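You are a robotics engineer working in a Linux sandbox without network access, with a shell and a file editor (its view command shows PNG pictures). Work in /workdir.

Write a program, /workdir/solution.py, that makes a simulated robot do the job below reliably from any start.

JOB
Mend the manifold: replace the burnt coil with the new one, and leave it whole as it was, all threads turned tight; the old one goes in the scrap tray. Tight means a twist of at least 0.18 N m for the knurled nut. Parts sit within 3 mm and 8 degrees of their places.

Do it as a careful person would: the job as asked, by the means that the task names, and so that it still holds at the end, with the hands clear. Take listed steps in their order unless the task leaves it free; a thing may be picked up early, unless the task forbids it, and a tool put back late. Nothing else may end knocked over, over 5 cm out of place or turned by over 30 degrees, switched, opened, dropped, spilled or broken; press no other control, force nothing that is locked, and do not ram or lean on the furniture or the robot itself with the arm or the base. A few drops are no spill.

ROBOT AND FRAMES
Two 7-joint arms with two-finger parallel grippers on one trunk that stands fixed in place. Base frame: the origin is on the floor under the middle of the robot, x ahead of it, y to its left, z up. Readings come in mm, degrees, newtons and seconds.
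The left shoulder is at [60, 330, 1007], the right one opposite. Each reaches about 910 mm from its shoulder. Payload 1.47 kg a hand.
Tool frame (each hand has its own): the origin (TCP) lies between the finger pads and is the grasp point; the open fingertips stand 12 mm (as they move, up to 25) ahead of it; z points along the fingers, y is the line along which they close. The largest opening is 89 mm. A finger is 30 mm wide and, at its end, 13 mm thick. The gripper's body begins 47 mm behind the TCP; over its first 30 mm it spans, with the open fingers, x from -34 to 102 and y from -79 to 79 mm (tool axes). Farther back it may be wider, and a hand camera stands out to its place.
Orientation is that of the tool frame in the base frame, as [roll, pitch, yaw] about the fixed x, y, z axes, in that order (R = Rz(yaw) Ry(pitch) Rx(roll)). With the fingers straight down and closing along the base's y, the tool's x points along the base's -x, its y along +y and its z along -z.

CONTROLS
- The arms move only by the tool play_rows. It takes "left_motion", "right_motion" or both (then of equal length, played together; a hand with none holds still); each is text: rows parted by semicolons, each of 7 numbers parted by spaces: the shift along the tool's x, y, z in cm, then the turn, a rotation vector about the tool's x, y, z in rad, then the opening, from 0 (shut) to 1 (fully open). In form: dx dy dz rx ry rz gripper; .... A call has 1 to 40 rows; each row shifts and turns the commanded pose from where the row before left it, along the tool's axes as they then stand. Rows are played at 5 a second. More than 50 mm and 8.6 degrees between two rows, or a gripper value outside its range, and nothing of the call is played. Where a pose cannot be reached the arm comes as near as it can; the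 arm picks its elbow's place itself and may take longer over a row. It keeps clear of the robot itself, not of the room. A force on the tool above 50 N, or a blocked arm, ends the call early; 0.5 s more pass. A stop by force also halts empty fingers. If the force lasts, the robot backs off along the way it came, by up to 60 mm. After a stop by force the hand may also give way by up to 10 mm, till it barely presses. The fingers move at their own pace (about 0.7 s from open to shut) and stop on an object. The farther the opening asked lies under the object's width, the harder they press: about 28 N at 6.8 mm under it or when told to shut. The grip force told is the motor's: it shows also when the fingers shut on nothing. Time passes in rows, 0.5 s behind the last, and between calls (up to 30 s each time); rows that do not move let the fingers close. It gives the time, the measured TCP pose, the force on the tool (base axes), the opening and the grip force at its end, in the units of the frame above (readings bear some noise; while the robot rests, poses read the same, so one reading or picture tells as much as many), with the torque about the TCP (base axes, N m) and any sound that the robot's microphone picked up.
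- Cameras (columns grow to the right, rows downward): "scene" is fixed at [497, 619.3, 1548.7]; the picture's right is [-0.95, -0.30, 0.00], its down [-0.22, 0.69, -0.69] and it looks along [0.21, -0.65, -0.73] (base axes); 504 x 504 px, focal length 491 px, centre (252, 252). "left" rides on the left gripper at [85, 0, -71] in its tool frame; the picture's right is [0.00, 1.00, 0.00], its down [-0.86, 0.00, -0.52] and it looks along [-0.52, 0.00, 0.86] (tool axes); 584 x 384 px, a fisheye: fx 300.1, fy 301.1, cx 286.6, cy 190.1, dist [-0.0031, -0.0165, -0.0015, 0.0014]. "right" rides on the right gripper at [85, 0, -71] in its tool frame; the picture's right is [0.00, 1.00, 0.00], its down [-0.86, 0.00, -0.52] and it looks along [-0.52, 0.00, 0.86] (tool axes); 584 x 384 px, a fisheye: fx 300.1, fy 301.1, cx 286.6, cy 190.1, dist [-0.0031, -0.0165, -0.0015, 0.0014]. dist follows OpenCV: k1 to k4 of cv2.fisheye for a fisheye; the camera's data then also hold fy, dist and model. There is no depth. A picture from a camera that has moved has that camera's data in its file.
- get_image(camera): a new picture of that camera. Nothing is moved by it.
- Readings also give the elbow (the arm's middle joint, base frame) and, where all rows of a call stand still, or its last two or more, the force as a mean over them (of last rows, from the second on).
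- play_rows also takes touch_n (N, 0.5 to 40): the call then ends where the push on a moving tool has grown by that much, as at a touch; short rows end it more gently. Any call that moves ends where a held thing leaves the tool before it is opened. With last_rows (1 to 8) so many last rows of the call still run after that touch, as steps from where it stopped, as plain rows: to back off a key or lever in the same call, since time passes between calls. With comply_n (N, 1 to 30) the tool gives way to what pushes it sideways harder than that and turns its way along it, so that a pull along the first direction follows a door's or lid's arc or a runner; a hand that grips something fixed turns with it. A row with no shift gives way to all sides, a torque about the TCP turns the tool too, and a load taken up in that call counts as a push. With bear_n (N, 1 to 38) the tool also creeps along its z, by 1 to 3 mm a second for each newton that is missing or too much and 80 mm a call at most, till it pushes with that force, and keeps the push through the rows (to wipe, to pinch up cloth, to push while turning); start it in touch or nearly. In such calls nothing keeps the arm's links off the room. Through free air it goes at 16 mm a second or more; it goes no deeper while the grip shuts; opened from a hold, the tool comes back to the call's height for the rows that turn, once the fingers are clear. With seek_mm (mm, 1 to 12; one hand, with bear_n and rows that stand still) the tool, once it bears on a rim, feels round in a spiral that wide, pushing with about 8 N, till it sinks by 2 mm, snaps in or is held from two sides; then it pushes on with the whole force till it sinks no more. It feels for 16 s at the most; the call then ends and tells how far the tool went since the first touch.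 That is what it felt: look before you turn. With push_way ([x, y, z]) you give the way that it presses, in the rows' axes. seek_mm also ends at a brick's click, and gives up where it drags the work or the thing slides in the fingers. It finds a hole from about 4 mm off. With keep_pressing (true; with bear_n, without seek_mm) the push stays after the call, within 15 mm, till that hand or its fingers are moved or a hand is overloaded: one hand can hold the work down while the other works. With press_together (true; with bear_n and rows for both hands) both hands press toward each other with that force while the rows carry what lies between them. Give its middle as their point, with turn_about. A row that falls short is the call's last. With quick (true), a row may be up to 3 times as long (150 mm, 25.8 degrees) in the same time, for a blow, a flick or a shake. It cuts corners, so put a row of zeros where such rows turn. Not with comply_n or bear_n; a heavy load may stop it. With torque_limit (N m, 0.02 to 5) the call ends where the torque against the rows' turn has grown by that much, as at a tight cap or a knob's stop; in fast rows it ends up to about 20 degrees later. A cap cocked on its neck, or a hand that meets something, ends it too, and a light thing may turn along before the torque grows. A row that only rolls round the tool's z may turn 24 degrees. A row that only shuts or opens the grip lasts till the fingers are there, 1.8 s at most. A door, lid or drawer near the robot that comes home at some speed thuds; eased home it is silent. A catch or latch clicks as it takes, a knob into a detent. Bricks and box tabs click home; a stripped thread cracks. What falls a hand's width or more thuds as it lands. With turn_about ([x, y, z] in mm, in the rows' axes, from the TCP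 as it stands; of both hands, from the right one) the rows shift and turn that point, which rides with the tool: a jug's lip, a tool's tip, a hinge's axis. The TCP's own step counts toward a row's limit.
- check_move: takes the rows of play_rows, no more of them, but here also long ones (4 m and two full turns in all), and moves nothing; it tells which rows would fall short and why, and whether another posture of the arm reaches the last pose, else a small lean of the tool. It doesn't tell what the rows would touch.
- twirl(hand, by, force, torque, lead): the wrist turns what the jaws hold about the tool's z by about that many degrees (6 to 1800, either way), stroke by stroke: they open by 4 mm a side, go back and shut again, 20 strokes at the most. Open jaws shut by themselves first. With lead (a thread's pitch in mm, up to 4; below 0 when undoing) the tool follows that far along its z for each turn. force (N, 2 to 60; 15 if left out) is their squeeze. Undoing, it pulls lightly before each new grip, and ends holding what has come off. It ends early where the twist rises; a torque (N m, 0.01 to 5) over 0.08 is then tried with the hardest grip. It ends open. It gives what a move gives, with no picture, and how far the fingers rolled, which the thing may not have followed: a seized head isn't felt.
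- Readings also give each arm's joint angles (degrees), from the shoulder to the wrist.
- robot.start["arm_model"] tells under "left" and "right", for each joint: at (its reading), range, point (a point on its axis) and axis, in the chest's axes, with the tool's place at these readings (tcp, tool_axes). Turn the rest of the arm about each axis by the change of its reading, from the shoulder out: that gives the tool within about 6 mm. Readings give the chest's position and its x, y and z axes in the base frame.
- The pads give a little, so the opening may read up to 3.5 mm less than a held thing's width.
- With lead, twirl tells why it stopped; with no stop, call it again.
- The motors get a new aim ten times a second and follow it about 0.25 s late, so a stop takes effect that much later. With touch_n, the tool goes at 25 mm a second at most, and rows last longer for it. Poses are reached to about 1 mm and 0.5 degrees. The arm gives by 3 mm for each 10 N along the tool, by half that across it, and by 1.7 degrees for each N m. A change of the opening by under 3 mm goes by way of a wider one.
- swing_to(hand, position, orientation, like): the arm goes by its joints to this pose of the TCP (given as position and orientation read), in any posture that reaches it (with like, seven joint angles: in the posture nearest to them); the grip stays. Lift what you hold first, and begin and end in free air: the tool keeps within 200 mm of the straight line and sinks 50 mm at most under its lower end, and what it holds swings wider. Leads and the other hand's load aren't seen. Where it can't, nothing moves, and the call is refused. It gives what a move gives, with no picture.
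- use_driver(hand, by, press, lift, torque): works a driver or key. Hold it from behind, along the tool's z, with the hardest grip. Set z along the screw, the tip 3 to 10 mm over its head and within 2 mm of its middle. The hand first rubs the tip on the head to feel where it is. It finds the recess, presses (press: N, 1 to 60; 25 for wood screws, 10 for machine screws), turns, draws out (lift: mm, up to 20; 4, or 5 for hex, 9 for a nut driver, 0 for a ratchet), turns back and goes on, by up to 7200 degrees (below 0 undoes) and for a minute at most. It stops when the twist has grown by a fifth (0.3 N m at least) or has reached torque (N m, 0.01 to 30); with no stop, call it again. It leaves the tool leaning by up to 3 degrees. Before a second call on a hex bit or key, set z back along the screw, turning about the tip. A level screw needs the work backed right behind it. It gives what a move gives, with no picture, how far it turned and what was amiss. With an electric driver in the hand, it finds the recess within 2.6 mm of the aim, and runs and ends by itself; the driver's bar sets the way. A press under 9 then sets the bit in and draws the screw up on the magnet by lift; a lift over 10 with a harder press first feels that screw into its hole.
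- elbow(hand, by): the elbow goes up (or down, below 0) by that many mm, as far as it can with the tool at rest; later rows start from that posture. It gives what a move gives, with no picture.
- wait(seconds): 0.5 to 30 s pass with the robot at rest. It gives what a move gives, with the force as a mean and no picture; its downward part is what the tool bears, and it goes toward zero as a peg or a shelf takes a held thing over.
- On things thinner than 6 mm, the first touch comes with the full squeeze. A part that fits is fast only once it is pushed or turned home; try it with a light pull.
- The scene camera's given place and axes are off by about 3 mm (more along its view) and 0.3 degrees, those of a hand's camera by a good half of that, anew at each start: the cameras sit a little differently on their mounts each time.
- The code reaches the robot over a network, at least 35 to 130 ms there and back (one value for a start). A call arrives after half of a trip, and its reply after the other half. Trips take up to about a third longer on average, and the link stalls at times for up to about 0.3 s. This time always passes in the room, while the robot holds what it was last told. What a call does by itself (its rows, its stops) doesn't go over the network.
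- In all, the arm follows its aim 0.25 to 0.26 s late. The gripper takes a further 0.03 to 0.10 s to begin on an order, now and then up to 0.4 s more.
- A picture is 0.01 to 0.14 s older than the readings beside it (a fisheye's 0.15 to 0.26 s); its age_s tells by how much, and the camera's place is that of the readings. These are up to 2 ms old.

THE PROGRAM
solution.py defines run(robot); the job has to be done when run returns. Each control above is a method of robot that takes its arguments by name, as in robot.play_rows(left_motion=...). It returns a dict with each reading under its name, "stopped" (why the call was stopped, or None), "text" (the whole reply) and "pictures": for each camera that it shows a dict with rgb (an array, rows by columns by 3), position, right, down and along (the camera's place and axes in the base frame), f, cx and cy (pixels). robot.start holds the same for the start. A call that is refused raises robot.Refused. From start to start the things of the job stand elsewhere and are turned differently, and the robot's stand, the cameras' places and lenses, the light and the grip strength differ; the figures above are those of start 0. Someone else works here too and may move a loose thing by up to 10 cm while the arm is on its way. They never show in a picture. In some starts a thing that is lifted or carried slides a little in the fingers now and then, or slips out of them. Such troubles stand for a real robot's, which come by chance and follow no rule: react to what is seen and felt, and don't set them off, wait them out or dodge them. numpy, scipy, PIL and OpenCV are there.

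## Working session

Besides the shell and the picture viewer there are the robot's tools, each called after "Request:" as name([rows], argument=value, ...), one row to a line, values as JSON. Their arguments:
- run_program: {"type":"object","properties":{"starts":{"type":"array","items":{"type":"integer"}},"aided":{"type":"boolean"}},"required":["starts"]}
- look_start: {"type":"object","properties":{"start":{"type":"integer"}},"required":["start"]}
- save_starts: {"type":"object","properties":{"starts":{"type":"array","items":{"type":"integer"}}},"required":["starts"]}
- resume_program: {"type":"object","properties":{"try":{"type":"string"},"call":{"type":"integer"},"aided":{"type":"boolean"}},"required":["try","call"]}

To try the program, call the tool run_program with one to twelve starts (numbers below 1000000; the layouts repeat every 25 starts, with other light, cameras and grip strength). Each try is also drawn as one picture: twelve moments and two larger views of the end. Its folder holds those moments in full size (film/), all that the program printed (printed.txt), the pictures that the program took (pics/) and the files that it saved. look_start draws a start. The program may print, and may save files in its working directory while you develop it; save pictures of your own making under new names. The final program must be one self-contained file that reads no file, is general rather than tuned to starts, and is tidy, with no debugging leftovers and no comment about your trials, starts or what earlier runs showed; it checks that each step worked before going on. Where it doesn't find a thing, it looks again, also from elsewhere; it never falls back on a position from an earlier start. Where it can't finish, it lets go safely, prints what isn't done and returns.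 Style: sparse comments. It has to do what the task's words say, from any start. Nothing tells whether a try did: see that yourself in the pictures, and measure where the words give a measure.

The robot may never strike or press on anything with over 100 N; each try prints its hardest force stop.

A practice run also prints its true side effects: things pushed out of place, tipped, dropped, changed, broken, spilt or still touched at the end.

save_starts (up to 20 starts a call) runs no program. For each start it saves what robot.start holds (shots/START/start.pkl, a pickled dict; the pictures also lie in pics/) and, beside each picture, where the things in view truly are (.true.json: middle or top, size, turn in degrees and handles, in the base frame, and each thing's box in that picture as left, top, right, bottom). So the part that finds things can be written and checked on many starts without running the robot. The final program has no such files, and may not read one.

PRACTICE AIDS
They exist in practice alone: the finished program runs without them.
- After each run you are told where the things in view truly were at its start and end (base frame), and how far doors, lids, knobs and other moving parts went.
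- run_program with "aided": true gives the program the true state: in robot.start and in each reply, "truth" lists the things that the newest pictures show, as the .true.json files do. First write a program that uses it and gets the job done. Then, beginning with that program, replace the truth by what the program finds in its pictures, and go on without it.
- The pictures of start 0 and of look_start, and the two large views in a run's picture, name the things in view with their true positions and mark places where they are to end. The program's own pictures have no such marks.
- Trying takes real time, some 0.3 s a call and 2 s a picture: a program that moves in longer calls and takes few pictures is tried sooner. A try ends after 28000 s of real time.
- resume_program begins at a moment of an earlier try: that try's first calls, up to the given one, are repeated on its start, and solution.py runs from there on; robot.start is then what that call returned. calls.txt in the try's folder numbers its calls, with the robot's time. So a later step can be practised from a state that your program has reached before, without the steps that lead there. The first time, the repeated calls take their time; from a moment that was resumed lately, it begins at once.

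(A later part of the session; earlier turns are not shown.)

```bash
cd /workdir && cat src/e_bench.py
```

```text
# The bench: where things are, and how to get at them

ON_TABLE = [15, 15, 0, 0, 0, 20]
ANYWHERE = [8, 8, 8, 20, 20, 20]
IN_HAND = [8, 0.7, 8, 0.7, 8, 1.5]
ATTITUDES = [turn(z=toward) @ turn(y=tip) @ turn(z=yaw) for tip in (0, 30, 60, 90)
             for toward in range(0, 360 if tip else 1, 45) for yaw in range(0, 180, 15)]
HOVER = 70


class Bench:
    def __init__(self, robot):
        self.robot = robot
        readings = dict(robot.start)
        self.arms = [Arm(robot, name, readings) for name in ('left', 'right')]
        self.hood, self.nut, self.tray = Hood(), Nut(), Tray()
        self.old, self.new = BurntCoil('burnt coil', 'brown'), Coil('new coil', 'blue')
        self.things = [self.hood, self.nut, self.tray, self.old, self.new]
        self.arm = self.manifold = self.stem = self.surface = self.room = None
        self.failed = []

    @property
    def table(self):
        return self.manifold[2, 3]

    def place(self, height):
        """The pose at that height on the stem that is worked on."""
        return self.manifold @ shift(self.stem * STEM_PITCH, 0, height)

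    def on_stem(self, thing):
        if thing.pose is None or self.stem is None:
            return False
        local = apply(inv(self.place(0)) @ thing.pose, thing.centre)
        return norm(local[:2]) < 4 and tilt(thing.pose) < 20 and thing.pose[2, 3] < self.table + STEM_TIP

    def other(self, arm):
        return self.arms[arm is self.arms[0]]

    def scene(self):
        return View(self.robot.get_image(camera='scene')['pictures']['scene'], np.zeros(6))

    # Free space

    def footprint(self, half_length, half_width):
        local = apply(inv(self.manifold), Ground.POINTS)
        return (np.abs(local[..., 0]) < half_length) & (np.abs(local[..., 1]) < half_width)

    def map_table(self, views):
        """Marks the bare mat; whatever else lies on or behind it counts as tall."""
        seen = np.max([Ground.colour(view, 'mat', self.table)[0] for view in views], axis=0) > 0.5
        known = (Ground.blur(seen.astype(np.float32), 4) > 0.5) | self.footprint(130, 75)
        known |= Ground.distance(Ground.spots(views, 'red', self.table + 20, 55) > 0.3) < 15
        self.surface = Ground.distance(Ground.distance(known) > 30) > 30
        low = self.surface | (~np.maximum.accumulate(self.surface, 1) & self.surface.any(1)[:, None])
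        self.room = Ground.distance(~low) - Ground.distance(low)

    def clearance(self, points, ignored=None):
        """How near the points come to anything but the table."""
        height = points[:, 2] - self.table
        room = sample(self.room, Ground.cells(points)[None])[0] + 0.3 * np.maximum(height - 100, 0)
        least = np.where(height < 300, room, 99).min()
        solids = [(thing.pose, thing.boxes) for thing in self.things
                  if thing.pose is not None and thing.held is None and thing is not ignored]
        for pose, boxes in solids + [(self.manifold, manifold_boxes([self.stem]))]:
            local = apply(inv(pose), points)
            local = local[np.all((local > boxes.min((0, 1)) - 30) & (local < boxes.max((0, 1)) + 30), 1)]
            out = np.maximum(boxes[:, :1] - local, local - boxes[:, 1:])
            least = (norm(np.maximum(out, 0), axis=-1) + np.minimum(out.max(-1), 0)).min(initial=least)
        return least

    def lifted(self, arm, pose):
        """That pose, raised until the hand and its load are well clear, or as far as it helps."""
        points, wanted = hand_points(round(arm.opening)), 18
        if arm.load:
            points, wanted = np.vstack([points, apply(arm.load.held, arm.load.points)]), 26
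        tried = []
        for height in np.arange(pose[2, 3], max(self.table + 330, pose[2, 3] + 1), 6):
            higher = arm.capped(raised(pose, height - pose[2, 3]), pose[2, 3])
            placed = apply(higher, points)
            tried.append((min(self.clearance(placed), placed[:, 2].min() - self.table), higher))
            if tried[-1][0] > wanted or higher[2, 3] < height - 1:
                break
        most = max(room for room, _ in tried)
        return tried[-1][1] if most < 0 else next(pose for room, pose in tried if room > most - 1)

    def sidestep(self, arm, end, other_end):
        """A small load crosses the row of valves the short way, not along the gaps between them."""
        (x, y, _), (_, other_y, _) = apply(inv(self.manifold), [end[:3, 3], other_end[:3, 3]])
        beside = shift(*self.manifold[:3, 1] * (75 if other_y > 45 else -75)) @ end
        over_row = abs(x) < 80 and abs(y) < 25 and gap(end, other_end)[0] > 80
        return [beside] if arm.load and arm.load is not self.hood and over_row and arm.reaches(beside) else []

    def travel(self, arm, goal):
        """Goes to the goal over whatever is between, no higher than it takes."""
        if goal is not arm.home:
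            self.go_home(self.other(arm))
        if self.room is None:
            return arm.move(goal)
        line = [arm.aim]
        for stop in self.sidestep(arm, arm.aim, goal) + self.sidestep(arm, goal, arm.aim) + [goal]:
            line += arm.way(line[-1], stop, 24)
        heights = np.array([self.lifted(arm, pose)[2, 3] for pose in line])
        heights = np.minimum(np.maximum.accumulate(heights), np.maximum.accumulate(heights[::-1])[::-1])
        apart = np.maximum(np.abs(np.subtract.outer(*[np.arange(len(line))] * 2)) - 1, 0)
        way = [arm.capped(raised(pose, height - pose[2, 3]), pose[2, 3])
               for pose, height in zip(line, (heights - 22 * apart).max(1))]
        if gap(arm.aim, way[0])[0] > 1:
            way = arm.way(arm.aim, way[0], 25) + way
        if gap(way[-1], goal)[0] > 1:
            way += [way[-1]] + arm.way(way[-1], goal, 25)
        arm.follow(way)

    def go_home(self, arm):
        if gap(arm.aim, arm.home)[0] > 30:
            self.travel(arm, arm.home)

    # Finding things

    def views_round(self, arm, point, height):
        """Pictures from over the point, with the hand turned three ways."""
        views, middle = [], heading(self.manifold[:3, 1])
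        poses = [arm.drawn_in(downward((*point[:2], self.table + height), middle + by))
                 for by in range(0, 360, 90)]
        poses = sorted((pose for pose in poses if abs(arm.twist(pose)) < 135), key=arm.twist)
        for pose in poses[::-1] if arm.wrist > 0 else poses:
            self.travel(arm, pose if self.room is None else self.lifted(arm, pose))
            views.append(arm.look())
        return views

    def in_view(self, pose, view):
        """Whether the line of sight to that place on the table passes the manifold by."""
        line = apply(inv(self.manifold), np.linspace(raised(pose, 12)[:3, 3], view.given[:3, 3], 200))
        return not any(np.all((line > low) & (line < high), 1).any() for low, high in manifold_boxes())

    def find(self, thing, views, around=None):
        """Looks for a thing that stands upright on the table; returns its pose, if any."""
        height, radius = self.table + thing.centre[2] + 2, thing.patch
        score = Ground.spots(views, thing.colour, height, radius)
        score *= (Ground.distance(self.surface) < 10) & ~self.footprint(100, 45)
        if around is not None:
            score *= norm(Ground.POINTS[..., :2] - around[:2, 3], axis=-1) < 170
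        for _ in range(6):
            point, strength = Ground.peak(score)
            if strength < 0.12:
                break
            distance = norm(Ground.POINTS - point, axis=-1)
            score *= distance > 1.5 * radius
            patch = Ground.POINTS[distance < 3 * radius] + height * UP
            inner = distance[distance < 3 * radius] < 1.8 * radius
            colours = [view.shows(thing.colour, patch[None])[0][0] for view in views]
            view, seen = max(zip(views, colours), key=lambda item: (
                (item[1][inner].mean() - item[1][~inner].mean()) * item[0].magnification(patch[0])))
            point = np.average(patch, 0, seen * inner + 1e-6)
            guesses = [shift(*point[:2], self.table) @ turn(z=yaw) for yaw in range(0, 180, 10)]
            pose, share = best_fit(thing.parts, guesses, [view], thing.spread(ON_TABLE))
            if share * thing.parts[0].stands_out(pose, view) > 0.35 and self.in_view(pose, view):
                return pose if around is None else aligned(pose, around)
        return None

    def sight(self, arm, thing):
        """Looks from where the hand is; tells how far the thing has moved or turned."""
        view, before = arm.look(), thing.pose
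        pose, share = fit(thing.parts, before, [view], thing.spread(ON_TABLE))
        if share < 0.55 and share * thing.parts[0].stands_out(pose, view) < 0.35:
            pose = self.find(thing, [view], before) if tilt(before) < 1 else None
        if pose is None:
            thing.lose()
            return np.inf
        thing.pose = pose
        return max(gap(before, pose))

    def hide_decoys(self, views):
        """Takes the manifold's own coils and brass out of the pictures."""
        decoys = [('shiny', PORT_BOX)]
        for stem in {-1, 0, 1} - {self.stem}:
            decoys += [('blue', coil_box(stem * STEM_PITCH, SEAT)),
                       ('shiny', nut_box(stem * STEM_PITCH, SEAT + COIL_HEIGHT))]
        for view, (colour, (low, high)) in itertools.product(views, decoys):
            view.hide(colour, apply(self.manifold, block(np.subtract(low, 4), np.add(high, 4), 15)))
        return views

    def sightings(self, thing, views):
        """Points in space where the pictures agree on a patch of the thing's colour."""
        heights = self.table + np.arange(6, STEM_TIP + 15 + thing.centre[2], 12)
        each = np.sort([[Ground.spots([view], thing.colour, height, thing.patch) for height in heights]
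                        for view in views], axis=0)
        scores = (each[-2] + 0.5 * each[-3]) * (Ground.distance(self.surface) < 20)
        for _ in range(3):
            level, row, column = np.unravel_index(np.argmax(scores), scores.shape)
            if scores[level, row, column] < 0.12:
                return
            point = Ground.POINTS[row, column]
            scores *= norm(Ground.POINTS - point, axis=-1) > 2.5 * thing.patch
            yield point + heights[level] * UP

    def recognise(self, thing, views, point):
        """Fits the thing near that point, however it lies; returns its pose, if it is there."""
        for reach in (3 * thing.patch, 2 * thing.patch):
            grid = block(point - reach, point + reach, reach / 12)
            inside = np.prod([view.shows(thing.colour, grid[None])[0][0] + 0.05 for view in views], 0)
            point = np.average(grid, 0, inside ** 2)
        offset = shift(*-thing.centre)
        guesses = [shift(*point) @ attitude @ offset for attitude in ATTITUDES]
        pose, _ = best_fit(thing.parts[:1], guesses, views, ANYWHERE, shift(*point), 6)
        core = pose @ inv(offset)
        guesses = [core @ twin @ offset for twin in thing.twins]
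        pose, share = best_fit(thing.parts, guesses, views, ANYWHERE, core, 12)
        if tilt(pose) < 6:
            floor = self.table if pose[2, 3] < self.table + 2.5 else pose[2, 3]
            pose, share = fit(thing.parts, levelled(pose, floor), views, thing.spread(ON_TABLE), (4, 3, 2))
        distinct = np.mean([thing.parts[0].stands_out(pose, view) for view in views])
        return pose if share * distinct > 0.2 and thing.lowest(pose) > self.table - 8 else None

    def locate(self, thing):
        """Looks for a thing that has gone, from one place after another; tells whether it had to."""
        if thing.pose is not None:
            return False
        places = [self.manifold @ shift(x) for x in (0, -330, 330)]
        for around in places if thing.last is None else [thing.last] + places:
            arm = self.watcher(around[:3, 3])
            views = self.views_round(arm, around[:3, 3], 250) + [self.scene()]
            for point in self.sightings(thing, self.hide_decoys(views)):
                height = max(point[2] - self.table + 90, 2 * thing.radius + 40)
                near = self.hide_decoys(self.views_round(self.watcher(point), point, height))
                pose = self.recognise(thing, near, point)
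                if pose is not None:
                    thing.pose = pose if thing.last is None else aligned(pose, thing.last)
                    return True
        raise Trouble(f'the {thing.name} is nowhere to be seen')

    def watcher(self, point):
        """The arm whose camera gets over that point, opened out of the view."""
        arm = min(self.arms, key=lambda arm: max(norm((point - arm.shoulder)[:2]), 700) - (arm is self.arm))
        arm.open(arm.FULL)
        return arm

    def fit_load(self, arm, guess):
        """Fits the held thing in a new picture; its pose is in the tool frame."""
        thing, view = arm.load, arm.look()
        pad = arm.pose @ shift(z=14)
        guess, spread = arm.pose @ guess, thing.spread(IN_HAND)
        pose, share = fit(thing.parts, guess, [view], spread, (4, 3, 2), pivot=pad)
        if share < 0.7:
            slides = [pad @ shift(x, 0, z) @ turn(y=pitch) @ inv(pad) @ guess
                      for x in range(-12, 13, 4) for z in range(-12, 13, 4) for pitch in range(-20, 21, 10)]
            slid, slid_share = best_fit(thing.parts, slides, [view], spread, pad)
            if slid_share > share + 0.05:
                pose, share = slid, slid_share
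        return inv(arm.pose) @ (pose if share > 0.3 else guess), view

    def check_hold(self, arm):
        """Sees where the load sits in the fingers now; tells how far it has slid."""
        thing = arm.load
        fitted, view = self.fit_load(arm, thing.held @ inv(thing.bias))
        before, now = (apply(held, thing.points) for held in (thing.held, fitted @ thing.bias))
        if thing.round:
            # So small a thing's distance shows poorly: only a shift across the picture is trusted.
            pixels = view.project(apply(arm.pose, [before.mean(0), now.mean(0)]))
            if norm(pixels[0] - pixels[1]) < 2 and norm(before.mean(0) - now.mean(0)) < 3.5:
                return 0
        thing.held = fitted @ thing.bias
        return norm(now - before, axis=1).max()

    # Picking up and putting down

    def best(self, arm, options, thing, needed=2.0):
        """Of (tool pose, cost, opening) options, the cheapest one in reach and with room for the hand."""
        rated = []
        for tool, cost, opening in options:
            if arm.reaches(tool):
                cost += 0.02 * (abs(arm.twist(tool) - arm.wrist) + abs(arm.twist(tool)))
                cost += max(4 - arm.spare(raised(tool, HOVER)), 0)
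                cost += 25 * sum(max(gap(tool, other)) < 12 for other in self.failed)
                rated.append((cost, tool, opening))
        least, choice = np.inf, None
        for cost, tool, opening in sorted(rated, key=lambda item: item[0]):
            if cost > least:
                break
            points = apply(tool, hand_points(round(opening)))
            room = min(self.clearance(points, thing), 18)
            if room > needed and points[:, 2].min() > self.table - 1:
                cost += 9 * (np.sqrt(18) - np.sqrt(room))
                if cost < least:
                    least, choice = cost, (tool, opening)
        return choice

    @staticmethod
    def grasps(thing, ready):
        """Ways to take hold of the thing as it lies; `ready` keeps to those it can be fitted with."""
        variants = [(0, 0)] if ready and len(thing.leans) == 1 else list(itertools.product((0, 7, -7), (0, 4)))
        floor = thing.lowest(thing.pose)
        for (yaw, width, cost), lean in itertools.product(thing.grips, thing.leans if ready else ANY_LEAN):
            centred = thing.pose @ downward(thing.centre, yaw, lean)
            if not handy(centred):
                continue
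            cost += 0.4 * abs(lean if thing.sided else leaning(centred)) + 20 * abs(centred[2, 1])
            for ahead, higher in variants:
                tool = raised(centred @ shift(thing.grip_offset[0] + ahead, 0, -14), thing.grip_offset[1] + higher)
                tips = apply(tool, tip_points(width))
                tool = raised(tool, max(floor + 1.5 - tips[:, 2].min(), 0))
                too_deep = thing.deepest - apply(inv(thing.pose), tips)[:, 2].min()
                tool = shift(*max(too_deep, 0) * thing.pose[:3, 2]) @ tool
                yield tool, cost + 1.4 * abs(ahead) + 2 * higher, width + GRASP_ROOM

    def grasp(self, arm, thing, tool, width, watch):
        """Comes down on the thing from above, takes hold and lifts it free."""
        axis = (inv(thing.pose) @ tool)[:3, 1]
        arm.move(raised(tool, 32))
        blocked = arm.probe(-32) and arm.pose[2, 3] > tool[2, 3] + 2.5
        if blocked or (watch and self.sight(arm, thing) > 5) or abs(arm.shut() - width) > 4:
            self.failed.append(tool)
            thing.lose()
            raise Trouble(f'the fingers missed the {thing.name}')
        # The pads square the thing and draw it to their middle.
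        held = inv(arm.pose) @ thing.pose
        core, squaring = apply(held, thing.centre), np.cross(held[:3, :3] @ axis, (0, 1, 0))
        arm.hold(thing, shift(*core * [1, 0, 1]) @ turn(*np.degrees(squaring)) @ shift(*-core) @ held)
        thing.bias = inv(self.fit_load(arm, thing.held)[0]) @ thing.held
        if self.clearance(apply(thing.pose, thing.points)) < 10:
            arm.rise(max(self.table + STEM_TIP + 10 - thing.lowest(thing.pose), 15), 11)
            self.check_hold(arm)

    def choose_grasp(self, arm, thing):
        """The hand, the tool pose, the opening and whether the thing is then ready for use."""
        for hand, ready in [(arm, True), (arm, False), (self.other(arm), False)]:
            plan = self.best(hand, self.grasps(thing, ready), thing)
            if plan:
                return hand, *plan, ready
        return None

    def drag(self, arm, thing):
        """Draws a thing that the fingers cannot get round into the open, by pressing on its top."""
        points, yaws = apply(thing.pose, thing.points), heading(self.manifold[:3, 0]) + np.arange(0, 360, 15)
        top = np.r_[apply(thing.pose, thing.centre)[:2], points[:, 2].max()]
        options = [(downward(top, yaw, lean) @ shift(0, aside, -fingertip(0)), 0.3 * abs(lean) + abs(aside), 0)
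                   for yaw in yaws for lean in (0, 15, 30) for aside in np.arange(-6, 7, 1.5)]
        plan = self.best(arm, options, thing, needed=0.5)
        if plan is None:
            thing.lose()
            raise Trouble(f'the {thing.name} cannot be got at')
        way = max((turn(z=yaw)[:3, 0] for yaw in yaws), key=lambda way: way[0] * -0.5 + sum(
            min(self.clearance(points + far * way + 8 * UP, thing), 15) for far in (5, 10, 20, 35, 50)))
        arm.shut()
        self.travel(arm, raised(plan[0], 40))
        thing.lose()
        if arm.probe(-55, force=4):
            arm.play(arm.way(arm.aim, shift(*55 * way) @ arm.aim, 5), touch_n=15)
        arm.rise(100)

    def fetch(self, arm, thing):
        """Takes a thing in that hand; one that lies awkwardly is first set down better."""
        for _ in range(10):
            watch = not self.locate(thing) and not self.on_stem(thing)
            choice = self.choose_grasp(arm, thing)
            if choice is None:
                self.drag(self.watcher(thing.pose[:3, 3]), thing)
                continue
            hand, tool, opening, ready = choice
            grip = inv(thing.pose) @ tool
            hand.open(opening)
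            self.travel(hand, hand.capped(raised(tool, HOVER), tool[2, 3]))
            if watch and self.sight(hand, thing) > 5:
                continue
            self.grasp(hand, thing, thing.pose @ grip, opening - GRASP_ROOM, watch)
            if ready:
                return
            self.park(hand, arm)
        raise Trouble(f'the {thing.name} could not be taken up')

    @staticmethod
    def lowered(arm, tool, floor):
        """That tool pose, raised or sunk until the load or the fingers rest on the floor."""
        tips = apply(tool, tip_points(arm.opening))[:, 2].min()
        return raised(tool, floor - min(arm.load.lowest(tool @ arm.load.held), tips))

    def placings(self, arm, point, any_face=False):
        """Ways to put the load there; one that is not upright is turned toward it by whole faces."""
        thing = arm.load
        over = shift(*-thing.centre) @ inv(thing.held)
        over = turn(z=90 - heading(over[:3, 1])) @ over
        outward = heading(point - arm.shoulder)
        for pitch in ANY_LEAN:
            short = abs(wrap(pitch, 90))
            if short > thing.slack or not handy(turn(y=pitch) @ over):
                continue
            faces = 0 if any_face else round(abs(pitch) / 90)
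            for by in range(-180, 180, 15):
                yaw = heading(arm.aim[:3, 1]) - 90 + by
                tool = self.lowered(arm, shift(*point) @ turn(z=yaw) @ turn(y=pitch) @ over, point[2])
                top_out = np.sin(np.radians(pitch)) * np.cos(np.radians(yaw - outward))
                cost = 0.08 * abs(by) + 1.5 * short + 0.1 * abs(leaning(tool))
                yield tool, cost + (120 * faces + 30 * top_out if faces else 0), arm.opening + 16

    def release(self, arm, floor=None, rise=HOVER):
        """Lets go; a thing that may topple has to be looked for again."""
        thing = arm.load
        pose = arm.pose @ thing.held
        if tilt(pose) < 12 and floor is not None:
            thing.pose, thing.held = levelled(pose, floor), None
        else:
            thing.lose(pose)
        arm.open(arm.opening + 16)
        arm.rise(rise)

    def set_down(self, arm, tool, floor):
        """Lowers the load from over that tool pose; lets go only if it stands on that floor."""
        self.travel(arm, raised(tool, 32))
        touched = arm.probe(-50)
        self.check_hold(arm)
        stands = touched and abs(self.lowered(arm, arm.pose, floor)[2, 3] - arm.pose[2, 3]) < 8
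        if stands:
            self.release(arm, floor)
        return stands

    def free_places(self, arm, taker):
        """Places on the mat for the load, the best first."""
        thing, busy = arm.load, self.footprint(125, 70)
        for other in self.things:
            if other is not thing and other.pose is not None:
                busy |= norm(Ground.POINTS[..., :2] - other.pose[:2, 3], axis=-1) < other.radius
        edge, others = Ground.distance(~self.surface) - thing.radius, Ground.distance(busy) - thing.radius
        wanted = 100 if thing is self.hood else 70
        score = np.minimum(np.minimum(edge + wanted - 50, self.room - thing.radius), others)
        score = np.where((edge > 10) & (others > 20), np.minimum(score, wanted), -np.inf)
        score = score - 0.15 * norm(Ground.POINTS[..., :2] - arm.aim[:2, 3], axis=-1)
        for hand in (arm, taker):
            score[norm(Ground.POINTS[..., :2] - hand.shoulder[:2], axis=-1) > 670] = -np.inf
        while np.isfinite(score.max()):
            point, _ = Ground.peak(score)
            score[norm(Ground.POINTS - point, axis=-1) < 60] = -np.inf
            yield point + self.table * UP

    def park(self, arm, taker=None):
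        """Puts the load on a free part of the mat, where the taker's hand can get it back."""
        thing = arm.load
        plans = (self.best(arm, self.placings(arm, point), thing) for point in self.free_places(arm, taker or arm))
        for tool, _ in itertools.islice(filter(None, plans), 2):
            if self.set_down(arm, tool, self.table):
                return
        raise Trouble(f'the {thing.name} could not be set down')
```

```bash
cd /workdir && cat src/f_job.py
```

```text
# The job

WRIST_LIMIT = 148
TIGHT = 0.22


class Job(Bench):
    def first_views(self):
        """The pictures of the start and then, for as long as is asked, others."""
        pictures = self.robot.start['pictures']
        views = [View(pictures['scene'], np.zeros(6))]
        views += [View(pictures[arm.name], arm.mount, arm.opening) for arm in self.arms]
        yield views
        for y in (400, 200):
            for arm in self.arms:
                arm.move(downward((420, y * arm.side, 1120), 60 * arm.side))
                views.append(arm.look())
            yield views + [self.scene()]

    def survey(self):
        for views in self.first_views():
            self.manifold, score = spot_manifold(views, range(680, 801, 20))
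            if score < 0.35:
                continue
            self.arm = self.arms[bool(self.manifold[1, 3] < 0)]
            point = self.manifold[:3, 3] - 40 * unit((self.manifold[:3, 3] - self.arm.shoulder) * [1, 1, 0])
            near = self.views_round(self.arm, point, 250)
            guess, _ = spot_manifold(near, self.table + np.arange(-30, 31, 10))
            self.manifold, share = fit(manifold_model(hood=True), guess, near,
                                       [20, 20, 20, 0, 0, 5], calibrate=True)
            if share > 0.35:
                break
        else:
            raise Trouble('the manifold was not found')
        self.hood.pose = raised(self.manifold, HOOD_SEAT)
        views = views + near + [self.other(self.arm).look(), self.scene()]
        self.map_table(views)
        for thing in (self.tray, self.new):
            thing.pose = self.find(thing, views)

    def feel_height(self):
        """Touches the hood's roof, which tells how high the camera truly sits."""
        arm = self.arm
        arm.open(44)
        plan = self.best(arm, self.grasps(self.hood, True), self.hood)
        if plan is None:
            raise Trouble('the hood cannot be got at')
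        self.travel(arm, raised(plan[0], 30))
        touched = arm.probe(-50)
        error = arm.pose[2, 3] - fingertip(arm.opening) - (self.table + HOOD_SEAT + HOOD_ROOF)
        if not touched or abs(error) > 8:
            raise Trouble('the hood is not where it was seen')
        arm.mount[:3] -= error * HAND_CAMERA[2, :3]
        self.manifold = raised(self.manifold, error)
        for thing in self.things:
            if thing.pose is not None:
                thing.pose = raised(thing.pose, error)

    def lift_hood(self):
        self.fetch(self.arm, self.hood)
        self.park(self.arm)

    def inspect(self):
        """Measures the open manifold from close by and tells the burnt coil by its colour."""
        views = self.views_round(self.arm, self.manifold[:3, 3], STEM_TIP + 55)
        blue = []
        for stem in (-1, 0, 1):
            body = apply(self.manifold, block((-10, -14, 4), (10, 14, 24), 5) + (stem * STEM_PITCH, 0, SEAT))
            blue.append(np.mean([view.shows('blue', body[None])[0] for view in views]))
        self.stem = int(np.argmin(blue)) - 1
        pose, share = fit(manifold_model(empty=[self.stem]), self.manifold, views,
                          [3, 3, 0, 0, 0, 1], (5, 3, 2, 2), calibrate=True)
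        if share < 0.45 or min(blue) > 0.6 * sorted(blue)[1]:
            raise Trouble('the burnt coil cannot be told from the others')
        self.manifold = pose
        self.old.pose, self.nut.pose = self.place(SEAT), self.place(SEAT + COIL_HEIGHT)

    def over_nut(self, rise=0.0):
        """Where the hand grips the nut on its stem, turned as it is now."""
        point = self.place(SEAT + COIL_HEIGHT + 1.5 + fingertip(26) + rise)[:3, 3]
        return downward(point, heading(self.arm.aim[:3, 1]) - 90)

    def regrip_nut(self, wrist, rise):
        """Opens, turns the wrist to that angle and grips the nut again."""
        arm = self.arm
        arm.open(37)
        arm.roll(wrist - arm.wrist)
        arm.move(self.over_nut(rise))
        if abs(arm.shut() - 25.5) > 2.5:
            self.nut.lose()
            raise Trouble('the fingers missed the nut')

    def reach_nut(self, rise):
        arm = self.arm
        arm.open(37)
        self.travel(arm, self.over_nut(rise + 25))
        if arm.probe(-25) and arm.pose[2, 3] > self.over_nut(rise + 2.5)[2, 3]:
            self.nut.lose()
            raise Trouble('the fingers met something on the way to the nut')

    def take_nut(self):
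        """Takes the nut in hand, from the stem by undoing it until a light pull lifts it."""
        arm, nut = self.arm, self.nut
        self.locate(nut)
        if not self.on_stem(nut):
            return self.fetch(arm, nut)
        rise = nut.pose[2, 3] - self.place(SEAT + COIL_HEIGHT)[2, 3]
        self.reach_nut(rise)
        for _ in range(16):
            self.regrip_nut(-WRIST_LIMIT, rise)
            gain = 2 * WRIST_LIMIT * THREAD_PITCH / 360
            arm.roll(2 * WRIST_LIMIT, gain)
            rise += gain
            nut.pose = self.place(SEAT + COIL_HEIGHT + rise)
            held = inv(arm.pose) @ nut.pose
            if not arm.probe(4, force=4):
                arm.hold(nut, held)
                arm.rise(18, 10)
                self.check_hold(arm)
                return
        nut.lose()
        raise Trouble('the nut does not come off')

    def undo_nut(self):
        self.take_nut()
        self.park(self.arm)

    def in_tray(self):
        self.locate(self.old)
        self.locate(self.tray)
        x, y, z = apply(inv(self.tray.pose) @ self.old.pose, self.old.centre)
        return abs(x) < 50 and abs(y) < 35 and z < 30

    def plan_drop(self, arm):
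        options = []
        for x, y in [(0, 0), (-20, 0), (20, 0), (0, -12), (0, 12)]:
            placings = self.placings(arm, apply(self.tray.pose, (x, y, TRAY_FLOOR)), any_face=True)
            options += [(tool, cost + 0.3 * np.hypot(x, y), opening) for tool, cost, opening in placings]
        return self.best(arm, options, self.old)

    def carry_to_tray(self, arm):
        """Sets the burnt coil in the tray, or where the other hand can take it there."""
        for _ in range(4):
            plan = self.plan_drop(arm)
            if plan is None:
                return self.park(arm, self.other(arm))
            self.travel(arm, arm.capped(raised(plan[0], 90), plan[0][2, 3]))
            moved = self.sight(arm, self.tray)
            if self.tray.pose is None:
                break
            if moved < 6 and self.set_down(arm, plan[0], self.table + TRAY_FLOOR):
                if self.sight(arm, self.tray) > 10:
                    self.old.lose()
                return None
        raise Trouble('the tray cannot be got at')

    def scrap_coil(self):
        for _ in range(4):
            if self.in_tray():
                return
            nearest = min(self.arms, key=lambda arm: norm(self.tray.pose[:3, 3] - arm.shoulder))
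            arm = self.arm if self.on_stem(self.old) else nearest
            self.fetch(arm, self.old)
            self.carry_to_tray(arm)
        raise Trouble('the burnt coil is not in the tray')

    def present(self, seat, height):
        """Holds the load level over its seat, allowing for how it sits in the fingers."""
        arm, thing = self.arm, self.arm.load
        self.travel(arm, raised(seat, height) @ inv(thing.held))
        for _ in range(4):
            if abs(arm.opening - arm.width) > 2.5:
                raise Trouble(f'the {thing.name} hangs askew')
            slid = self.check_hold(arm)
            arm.move(raised(seat, height) @ inv(thing.held), 10)
            if slid < 2.5:
                break

    def standing(self, seat):
        """How high the load is over its seat."""
        self.check_hold(self.arm)
        return (self.arm.pose @ self.arm.load.held)[2, 3] - seat[2, 3]

    def insert(self, thing, seat):
        """Fetches the thing and lowers it on to its seat, feeling about where it catches."""
        arm = self.arm
        self.fetch(arm, thing)
        height = self.table + STEM_TIP + (9 if thing is self.hood else 14) - seat[2, 3]
        if abs(arm.twist(seat @ inv(thing.held))) > 120:
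            seat = seat @ turn(z=180)
        for _ in range(4):
            self.present(seat, height)
            arm.probe(-height - 8, force=4)
            if self.standing(seat) > 2:
                arm.play([arm.aim] * 2, bear_n=8, seek_mm=5, push_way=list(-arm.aim[2, :3]))
                arm.probe(-height, force=4)
            left = self.standing(seat)
            if left < 2:
                self.release(arm, seat[2, 3], 45)
                return self.check_seated(thing, seat)
            arm.rise(height - left, 10)
        raise Trouble(f'the {thing.name} does not go home')

    def check_seated(self, thing, seat):
        """Looks from where the hand is and, if that leaves a doubt, from all round."""
        def sits(pose):
            distance, angle = gap(aligned(pose, seat), seat)
            return distance < 2.5 and (tilt(pose) if thing.round else angle) < 5

        pose, share = fit(thing.parts, seat, [self.arm.look()], thing.spread([0.5, 0.5, 3, 0, 0, 5]))
        if share < 0.4 or not sits(pose):
            thing.lose(seat)
            self.locate(thing)
            if not sits(thing.pose):
                raise Trouble(f'the {thing.name} does not sit right')
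        thing.pose = seat

    def start_nut(self):
        """Sets the nut on the stem and turns it until a light pull shows that the thread holds."""
        arm, nut = self.arm, self.nut
        self.take_nut()
        self.travel(arm, self.over_nut(30))
        for _ in range(3):
            arm.roll(WRIST_LIMIT - arm.wrist)
            seat = shift(*self.place(STEM_TIP)[:3, 3]) @ turn(z=heading((arm.aim @ nut.held)[:3, 0]))
            self.present(seat, 14)
            arm.probe(-26)
            if self.standing(seat) > -2:
                arm.play([arm.aim] * 2, bear_n=6, seek_mm=4, push_way=list(-arm.aim[2, :3]))
            start = inv(seat) @ arm.aim
            angles = np.linspace(0, -WRIST_LIMIT - arm.wrist, 40)[1:]
            arm.play([seat @ turn(z=angle) @ start for angle in angles], bear_n=3)
            height = (arm.pose @ nut.held)[2, 3] - self.table
            if arm.probe(4, force=4):
                nut.pose, nut.held = self.place(height), None
                return arm.open(37)
            arm.rise(14, 10)
        raise Trouble('the nut does not take the thread')

    def snug(self, zero):
        """Turns on in small steps while the nut resists; returns the most twist that it bore."""
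        arm = self.arm
        twists, most = [], 0
        while len(twists) < 14 and most < TIGHT + 0.05 and arm.wrist > -WRIST_LIMIT - 15:
            arm.roll(-4)
            twists.append(arm.read('ft_torque')[2] - zero)
            most = max(most, sum(twists[-3:]) / 3)
            if len(twists) == 4 and most < 0.06:
                break
        return most

    def fit_nut(self):
        arm, nut = self.arm, self.nut
        self.start_nut()
        seat = self.place(SEAT + COIL_HEIGHT)
        rise = max(nut.pose[2, 3] - seat[2, 3], 0)
        zero = arm.torque(4)
        for _ in range(16):
            self.regrip_nut(WRIST_LIMIT, rise)
            gain = min(2 * WRIST_LIMIT * THREAD_PITCH / 360, rise)
            met = arm.roll(-2 * WRIST_LIMIT, -gain, 23 if rise > 2 else 15, torque_limit=0.15)
            rise -= gain
            nut.pose = raised(seat, rise)
            met = met or arm.read('ft_torque')[2] - zero > 0.1
            if met and rise > 3.5 and arm.torque(4) - zero > 0.1:
                raise Trouble('the nut binds before it is home')
            if met and self.snug(zero) > TIGHT:
                arm.open(40)
                arm.rise(30)
                return self.check_seated(nut, seat)
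        raise Trouble('the nut does not get tight')

    def make_safe(self):
        """Empties both hands and lifts them clear."""
        for arm in self.arms:
            try:
                if arm.load:
                    self.park(arm)
            except Trouble:
                if arm.load:
                    arm.probe(-150)
                    self.release(arm)
            if self.room is not None and arm.aim[2, 3] < self.table + 240:
                if arm.opening > 5:
                    arm.open(arm.opening + 10)
                arm.rise(self.table + 240 - arm.aim[2, 3])

    def attempt(self, step):
        """Does a step, from a safe state again after each trouble; returns what stopped it, if anything."""
        why = None
        for _ in range(5):
            try:
                if why:
                    self.make_safe()
                return step()
            except (Trouble, self.robot.Refused) as trouble:
                why = str(trouble)
        return why

    def stand_back(self):
        self.make_safe()
        if self.room is not None:
            for arm in self.arms:
                self.go_home(arm)

    def run(self):
        steps = [
            ('find the manifold', self.survey),
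            ('measure its height', self.feel_height),
            ('take the hood off', self.lift_hood),
            ('tell the burnt coil', self.inspect),
            ('undo the nut', self.undo_nut),
            ('put the burnt coil in the tray', self.scrap_coil),
            ('fit the new coil', lambda: self.insert(self.new, self.place(SEAT))),
            ('fit and tighten the nut', self.fit_nut),
            ('put the hood back', lambda: self.insert(self.hood, raised(self.manifold, HOOD_SEAT))),
        ]
        undone, stuck = [], False
        for name, step in steps:
            why = 'not reached' if stuck else self.attempt(step)
            if why:
                undone.append(f'{name} ({why})')
                stuck = stuck or step != self.scrap_coil or self.on_stem(self.old)
        why = self.attempt(self.stand_back)
        undone += [f'take the hands clear ({why})'] * bool(why)
        print('Not done: ' + '; '.join(undone) + '.' if undone else 'The manifold is mended.')


def run(robot):
    Job(robot).run()
```

View /workdir/dev/v.png

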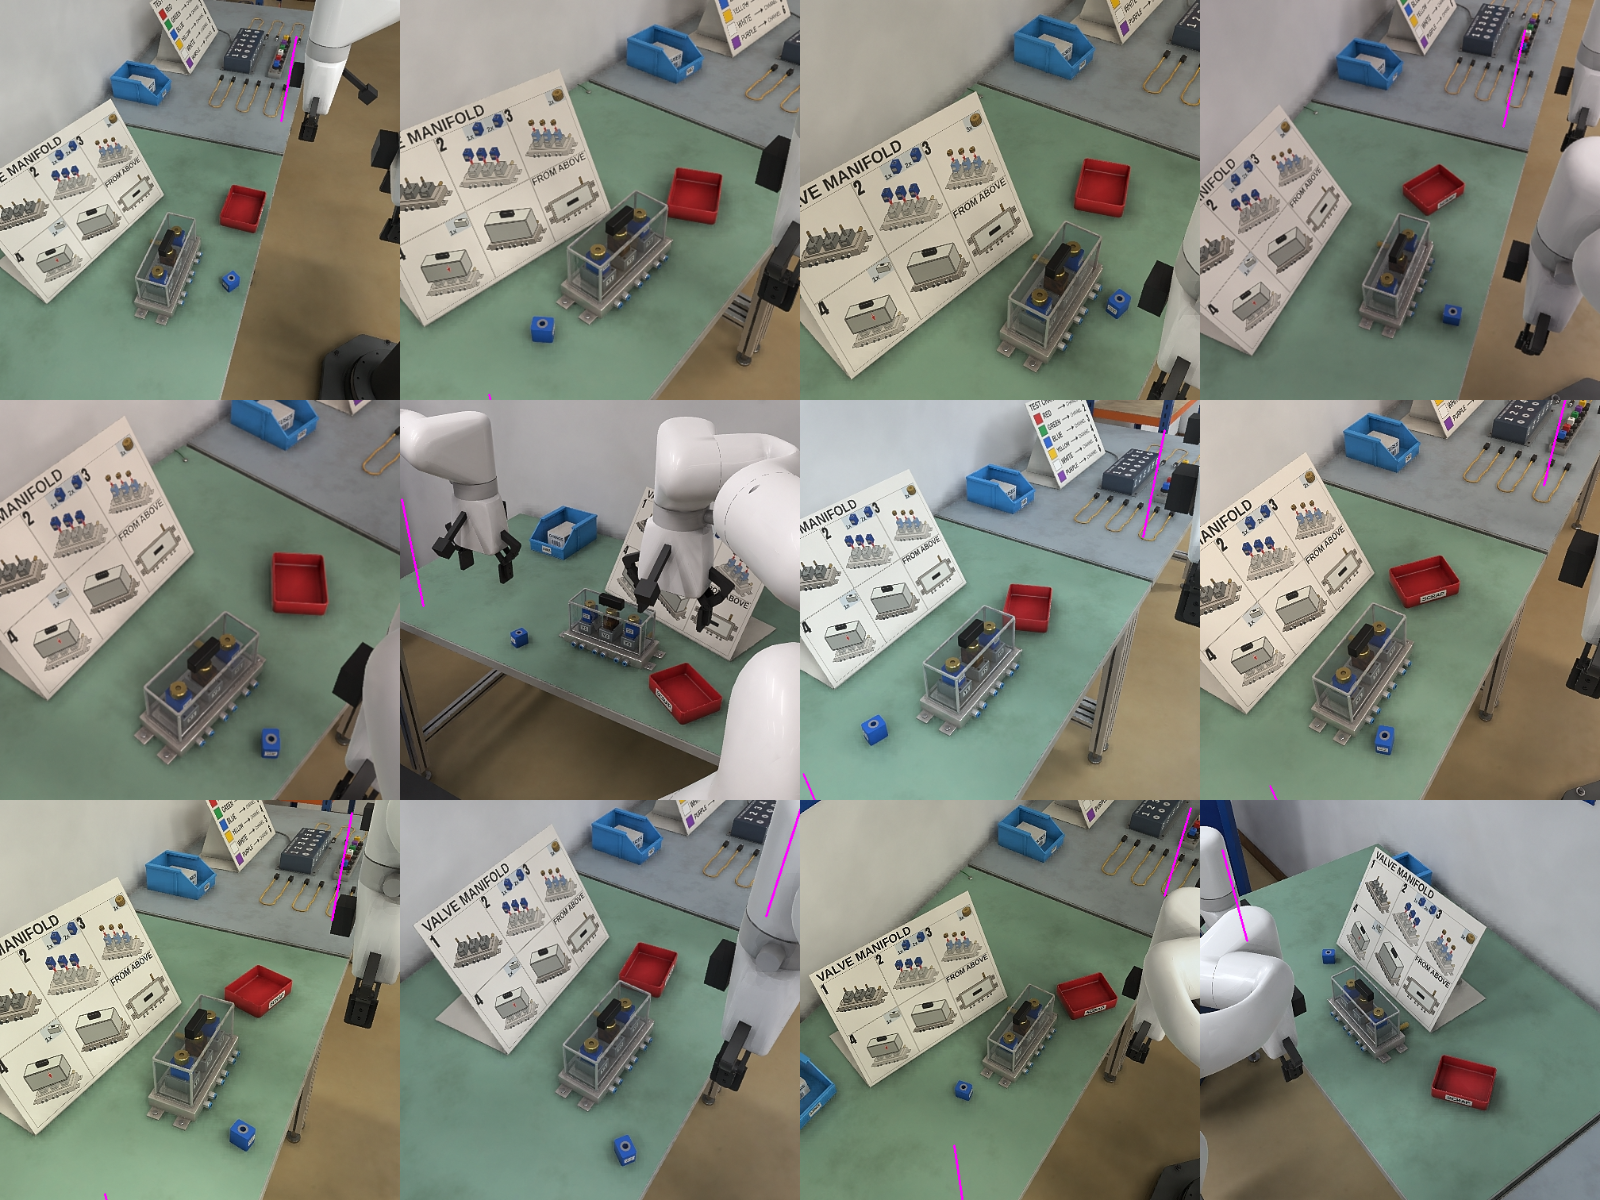

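```bash
cd /workdir && cat dev/build dev/ed.py dev/vis.py dev/drops.py dev/lg; ls dev; ls; cat dev/debug.py 2>/dev/null
```

```text
#!/bin/bash
# build [final | TRY CALL]; EXP=file appends an experiment
cd /workdir
if [ "$1" = final ]; then cat src/*.py > solution.py
else R=None; [ -n "$1" ] && R="('$1', $2)"; (cat src/*.py; echo "RESUME = $R"; cat dev/debug.py $EXP) > solution.py; fi
python3 -m py_compile solution.py && rm -rf __pycache__ && wc -l solution.py
def sub(f,*pairs):
    s=open('/workdir/src/'+f).read()
    for a,b in zip(pairs[::2],pairs[1::2]):
        assert s.count(a)==1,(f,a,s.count(a))
        s=s.replace(a,b)
    open('/workdir/src/'+f,'w').write(s)
def between(f,a,b,new):
    s=open('/workdir/src/'+f).read(); i=s.index(a); j=s.index(b,i) if b else len(s)
    open('/workdir/src/'+f,'w').write(s[:i]+new+s[j:])
import json,glob,numpy as np,cv2
from PIL import Image
for _f in ['a_head','b_vision','c_models','d_arm','e_bench','f_job']: exec(open(f'/workdir/src/{_f}.py').read())
from cam import load,tile
np.set_printoptions(precision=2,suppress=True,linewidth=200)
def view(f,mount=None,opening=None):
    p=load(f); v=View(p,np.zeros(6) if mount is None else mount,opening); v.rgb=p['rgb']; return v
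def draw(v,parts,pose,zoom=3,pad=20,crop=True):
    im=v.rgb.copy(); im[v.usable<.5]=im[v.usable<.5]//2+np.array([40,0,40],np.uint8)
    im=cv2.resize(im,None,fx=zoom,fy=zoom,interpolation=cv2.INTER_CUBIC); al=[]
    for part in parts:
        m=match_edges(part,pose,v,2)
        if not m or not len(m[0]): continue
        uv=v.project(apply(pose,m[0])); al.append(uv)
        for u,s,o in zip(uv,m[3],m[4]):
            cv2.circle(im,tuple(((u+.5)*zoom-.5).round().astype(int)),1,(0,255,0) if s>.5 and abs(o)<1.3 else (255,0,0),-1)
    if crop and al:
        al=np.vstack(al); a=np.maximum((al.min(0)-pad)*zoom,0).astype(int); b=((al.max(0)+pad)*zoom).astype(int)
        im=im[a[1]:b[1],a[0]:b[0]]
    return im
def show(p): return '%7.1f %7.1f %6.1f yaw %6.1f tilt %4.1f'%(*p[:3,3],heading(p[:3,0]),tilt(p))

import pickle,time
class R0: start=pickle.load(open('/workdir/shots/0/start.pkl','rb'))
shares=[0]; _bf=best_fit
def best_fit(*a,**k):
    r=_bf(*a,**k); shares.append(round(float(r[1]),2)); return r
_so=Solid.stands_out
def _so2(*a):
    r=_so(*a); shares[-1]='%.2f*%.2f'%(shares[-1],r) if shares and not isinstance(shares[-1],str) else r; return r
Solid.stands_out=_so2
def replies(run):
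    out=[]
    with open((glob.glob(f'/workdir/runs/{run}') or glob.glob(f'/workdir/runs/{run}*'))[-1]+'/replies.pkl','rb') as h:
        while True:
            try: out.append(pickle.load(h))
            except EOFError: return out
def at(rs,n,mount=None):
    """view, tool pose, truth at call n"""
    name,kw,r=rs[n]; c=kw['camera']; p=dict(r['pictures'][c]); p['rgb']=cv2.imdecode(p['rgb'],-1)
    q=next(x[2] for x in rs[n::-1] if 'left_position' in x[2])
    v=View(p,np.zeros(6) if mount is None else np.array(mount,float),None if c=='scene' else q[c+'_gripper_width']); v.rgb=p['rgb']
    tool=None
    if c!='scene':
        tool=shift(*q[c+'_position']); tool[:3,:3]=Rotation.from_euler('xyz',q[c+'_orientation'],degrees=True).as_matrix()
    return v,tool,[t for t in r.get('truth',[]) if 'centre' in t]
def true(ts,name,near):
    return min((t for t in ts if t['name']==name),key=lambda t:norm(np.array(t['centre'])-near))
def crop(v,c,r=60,z=3):
    u=v.project(np.array(c,float)).round().astype(int); im=cv2.copyMakeBorder(v.rgb,r,r,r,r,0)[u[1]:u[1]+2*r,u[0]:u[0]+2*r]
    return cv2.resize(im,None,fx=z,fy=z,interpolation=cv2.INTER_CUBIC)

# artificial drops: once per step, at a random row of the carry
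_D = {'step': None, 'left': None, 'rng': None}
DROP_STEPS = {0: 0, 1: 0, 2: 24, 3: 0, 4: 22, 5: 24, 6: 30, 7: 22, 8: 26}
_att = Job.attempt
def _attempt(self, step):
    if _D['rng'] is None: _D['rng'] = np.random.default_rng()
    _D['step'] = 0 if _D['step'] is None else _D['step'] + 1
    n = DROP_STEPS.get(_D['step'], 0)
    _D['left'] = int(_D['rng'].integers(3, n)) if n else None
    return _att(self, step)
Job.attempt = _attempt
def _hook(f, name, kw):
    if name != 'play_rows' or _D['left'] is None or len(kw) > 1: return f(**kw)
    key = next(iter(kw)); arm = _S['job'].arms[key.startswith('right')]
    rows = [r.split() for r in kw[key].split(';')]
    if not arm.load or len(rows) < 3: return f(**kw)
    if _D['left'] >= len(rows):
        _D['left'] -= len(rows); return f(**kw)
    i, _D['left'] = _D['left'], None
    rows = (rows + [['0'] * 7] * 6)[:min(i + 5, 40)]
    for r in rows[i:i + 2]: r[6] = '%.3f' % min((arm.width + 16) / 88.7, 1)
    f(**{key: '; '.join(' '.join(r) for r in rows)})
    r = f(**{key: '0 0 0 0 0 0 0'}); r['stopped'] = 'the held thing left the tool (test)'
    print('TEST DROP', arm.load.name, 'row', i, 'of', kw[key].count(';') + 1, r[arm.name + '_position'])
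    return r
_S['hook'] = _hook
#!/bin/bash
# lg RUN FROM TO [all]
f=$(ls -d /workdir/runs/$1 2>/dev/null || ls -d /workdir/runs/$1*|tail -1)/log.txt
awk -v a=${2:-0} -v b=${3:-99999} '$1>=a && $1<=b' $f | if [ -n "$4" ]; then grep -v -e IMG -e ' travel ' -e 'plan_grasp' -e 'check_hold [lr]' -e 'go_home'; else grep -e '= sight' -e '= find' -e '= check' -e TROUBLE -e '= survey' -e '= feel' -e '= inspect' -e '^ *[0-9]* *[0-9.]* [a-z]' ; fi | sed -e 's/stopped in row \([0-9]*\) ([a-z]* hand): /@\1 /' -e 's/  */ /g' -e "s/'//g" -e 's/, /,/g' -e 's/\["*[a-z]* joints allow.*//' | cut -c1-${W:-170}
b.pkl
build
cam.py
col.py
debug.py
drops.py
e1.py
e10.py
e2.py
e3.py
e4.py
e5.py
e6.py
e7.py
e8.py
e9.py
ed.py
exp1.py
kin.py
last
lg
lib.py
mk.sh
nutset.pkl
nutset.py
nuttest.py
nutv.py
off.py
py
sc0.png
sc1.png
sc2.png
sheet.py
summ.py
t1.py
t2.py
t3.py
t4.py
t5.py
t6.py
t7.py
t8.py
tmp.py
tmp2.py
v.png
vis.py
dev
pics
runs
shots
solution.py
src
src_v1
start0


# ---- development wrapper ----
import json as _json, pickle as _pickle, os as _os, time as _time, functools as _ft, traceback as _tb, glob as _glob
np.set_printoptions(precision=2, suppress=True, linewidth=200)
_S = {'n': 0, 't': 0, 'truth': None, 'pic': '', 'depth': 0}
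def _p(p): return 'None' if p is None else '(%.1f %.1f %.1f y%.1f t%.1f)' % (*p[:3, 3], heading(p[:3, 0]), tilt(p))
def _f(v):
    if isinstance(v, np.ndarray) and v.shape == (4, 4): return _p(v)
    if isinstance(v, (Thing, Arm)): return v.name
    if isinstance(v, (float, np.floating)): return '%.2f' % v
    if isinstance(v, tuple): return '(' + ' '.join(map(_f, v)) + ')'
    if isinstance(v, (list, range, View)): return '.'
    return str(v)[:60]
def _log(*a):
    _S['log'].write('%4d %6.1f ' % (_S['n'], _S['t']) + '  ' * _S['depth'] + ' '.join(map(str, a)) + '\n'); _S['log'].flush()
class _Robot:
    def __init__(s, robot, old, upto):
        s.robot, s.old, s.upto, s.Refused = robot, old, upto, robot.Refused
        s.start = old[0][2] if old else robot.start
        s.out = open('replies.pkl', 'wb'); s.save('start', {}, s.start)
    def save(s, name, kw, r):
        r = dict(r); r['pictures'] = {c: {**p, 'rgb': cv2.imencode('.png', np.asarray(p['rgb']))[1]} for c, p in r.get('pictures', {}).items()}
        _pickle.dump((name, kw, r), s.out); s.out.flush()
    def __getattr__(s, name):
        def call(**kw):
            _S['n'] += 1
            if _S['n'] <= s.upto:
                n, k, r = s.old[_S['n']]
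                if n != name: raise RuntimeError('replay diverged at %d: %s vs %s' % (_S['n'], n, name))
            else: r = _S.get('hook', lambda f, name, kw: f(**kw))(getattr(s.robot, name), name, kw)
            s.save(name, kw, r)
            _S['t'] = r.get('time', _S['t'])
            if name == 'get_image':
                _S['truth'] = r.get('truth')
                _log('IMG', kw['camera'])
            elif name != 'check_move':
                h = 'right' if 'right_motion' in kw else 'left'
                ex = [l for l in r['text'].split('\n') if not l.startswith(('right_', 'chest', 'left_', 'time', 'left joints', 'stopped', 'stops so'))]
                rows = kw.get(h + '_motion', '')
                _log('>', h[0], rows.count(';') + 1, {k: v for k, v in kw.items() if 'motion' not in k and k != 'push_way'} or '', r[h + '_position'], 'j7', r[h + '_joint angles'][6], 'F', r.get(h + '_mean force', r[h + '_ft_force']), 'tz', r[h + '_ft_torque'][2], 'w', r[h + '_gripper_width'], r[h + '_grasp_force'],
                     (r['stopped'] or '').split('; the commanded')[0].replace('the force on the tool changed by as much as was asked', 'TOUCH')[:200], ex or '')
            return r
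        return call
def _load(f):
    out = []
    with open(f, 'rb') as h:
        while True:
            try: n, k, r = _pickle.load(h)
            except EOFError: return out
            for p in r['pictures'].values(): p['rgb'] = cv2.imdecode(p['rgb'], -1)
            out.append((n, k, r))
_TN = {'nut': 'knurled nut', 'hood': 'clear hood', 'tray': 'scrap tray'}
def _cmp(thing, pose):
    if not _S['truth'] or pose is None: return ''
    c = apply(pose, (thing.points.max(0) + thing.points.min(0)) / 2)
    ts = [t for t in _S['truth'] if t['name'] == _TN.get(thing.name, thing.name) and 'centre' in t]
    if not ts: return 'not in truth'
    t = min(ts, key=lambda t: norm(c - t['centre']))
    return 'ERR %s yaw %.1f tilt %.1f/%s' % (c - t['centre'], wrap(heading(pose[:3, 0]) - t['yaw'], 180) if thing.name != 'nut' else 0, tilt(pose), t['tilt'])
def _wrapm(cls, name):
    f = getattr(cls, name)
    @_ft.wraps(f)
    def g(self, *a, **k):
        _log(name, *map(_f, a)); _S['depth'] += 1
        try: r = f(self, *a, **k)
        except Trouble as e:
            if not hasattr(e, 'told'): e.told = 1; _log('TROUBLE', e); print('%d %.0fs TROUBLE %s' % (_S['n'], _S['t'], str(e)[:90]))
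            raise
        finally: _S['depth'] -= 1
        ex = ''
        if name == 'check_hold' and a[0].load:
            t = a[0].load; ex = '%s held %s %s' % (t.name, _p(turn(y=180) @ t.held), _cmp(t, a[0].pose @ t.held))
        if name in ('sight', 'check_seated') or (name == 'locate' and r):
            t = [x for x in a if isinstance(x, Thing)][0]; ex = '%s %s %s' % (t.name, _p(t.pose), _cmp(t, t.pose))
            if name == 'locate': print('  found', ex)
        if name in ('find', 'recognise'): ex = '%s %s' % (a[0].name, _cmp(a[0], r))
        if name in ('survey', 'feel_height', 'inspect'): ex = 'M %s mount %s' % (_p(self.manifold), self.arm.mount)
        if (r is not None and r is not False) or ex: _log('=', name, _f(r), ex)
        return r
    setattr(cls, name, g)
for _c in (Bench, Job):
    for _n, _v in list(vars(_c).items()):
        if callable(_v) and not isinstance(_v, staticmethod) and _n not in ('__init__', 'other', 'scene', 'footprint', 'clearance', 'best', 'lowered', 'place', 'over_nut', 'attempt', 'run', 'first_views', 'fit_load', 'grasps', 'on_stem', 'lifted', 'in_view', 'hide_decoys', 'sightings', 'placings', 'free_places', 'go_home', 'watcher', 'views_round', 'standing', 'sidestep') and not _n.startswith('_'): _wrapm(_c, _n)
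_fit, _bfit = fit, best_fit
def fit(parts, pose, views, *a, **k):
    r = _fit(parts, pose, views, *a, **k)
    if not _S.get('inbest'): _log('fit', _p(r[0]), '%.2f' % r[1])
    return r
def best_fit(*a, **k):
    _S['inbest'] = 1; r = _bfit(*a, **k); _S['inbest'] = 0; _log('bestfit', _p(r[0]), '%.2f' % r[1]); return r
def _save(job):
    st = dict(n=_S['n'], step=_S['step'], job={k: getattr(job, k) for k in ('manifold', 'stem', 'surface', 'room', 'failed')}, arm=job.arm and job.arm.name,
              arms=[{**{k: getattr(a, k) for k in ('mount', 'aim', 'grip', 'width', 'samples')}, 'load': a.load and a.load.name} for a in job.arms],
              things=[{k: getattr(t, k) for k in ('pose', 'last', 'held', 'bias')} for t in job.things])
    import zlib
    with open('states.pkl', 'ab') as h: _pickle.dump((_S['n'], zlib.compress(_pickle.dumps(st))), h)
    _log('STATE', _S['step'])
def _restore(job, run, n):
    import zlib
    st = None
    with open('/workdir/runs/%s/states.pkl' % run, 'rb') as h:
        while True:
            try: k, z = _pickle.load(h)
            except EOFError: break
            if k == n: st = _pickle.loads(zlib.decompress(z))
    vars(job).update(st['job']); job.arm = job.arms[st['arm'] == 'right']
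    for t, d in zip(job.things, st['things']): vars(t).update(d)
    for a, d in zip(job.arms, st['arms']):
        vars(a).update(d); a.load = next((t for t in job.things if t.name == d['load']), None)
    _S['n'] = n; _S['from'] = st['step']
_S['step'] = -1; _S['from'] = None
_at0, _ms0 = Job.attempt, Job.make_safe
def _at1(self, step):
    _S['step'] += 1
    if _S['from'] is not None:
        if _S['step'] < _S['from']: return None
        if _S['step'] == _S['from']: _S.get('on_resume', Job.make_safe)(self)
    if _S['step'] > _S.get('until', 99) and step != self.stand_back: return 'skipped'
    _save(self); return _at0(self, step)
def _ms1(self): _save(self); return _ms0(self)
Job.attempt, Job.make_safe = _at1, _ms1
def run(robot, resume=RESUME):
    _S['log'] = open('log.txt', 'w')
    _S['job'] = job = Job(_Robot(robot, [], 0))
    if resume: _restore(job, *resume)
    job.run()
    print('calls %d time %.0f cpu %.0f' % (_S['n'], _S['t'], _time.process_time()))
_vi = View.__init__
def _vinit(self, *a, **k): _vi(self, *a, **k); self.n = _S['n']
View.__init__ = _vinit
def _case(name):
    f = getattr(Bench, name)
    def g(self, thing, views, *a):
        with open('cases.pkl', 'ab') as h:
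            _pickle.dump(dict(kind=name, thing=thing.name, views=[(v.n, v.mount.copy()) for v in views], args=a, M=self.manifold, stem=self.stem, surface=np.packbits(self.surface), poses={t.name: t.pose for t in self.things}), h)
        return f(self, thing, views, *a)
    setattr(Bench, name, g)
_case('sightings'); _case('recognise')
```

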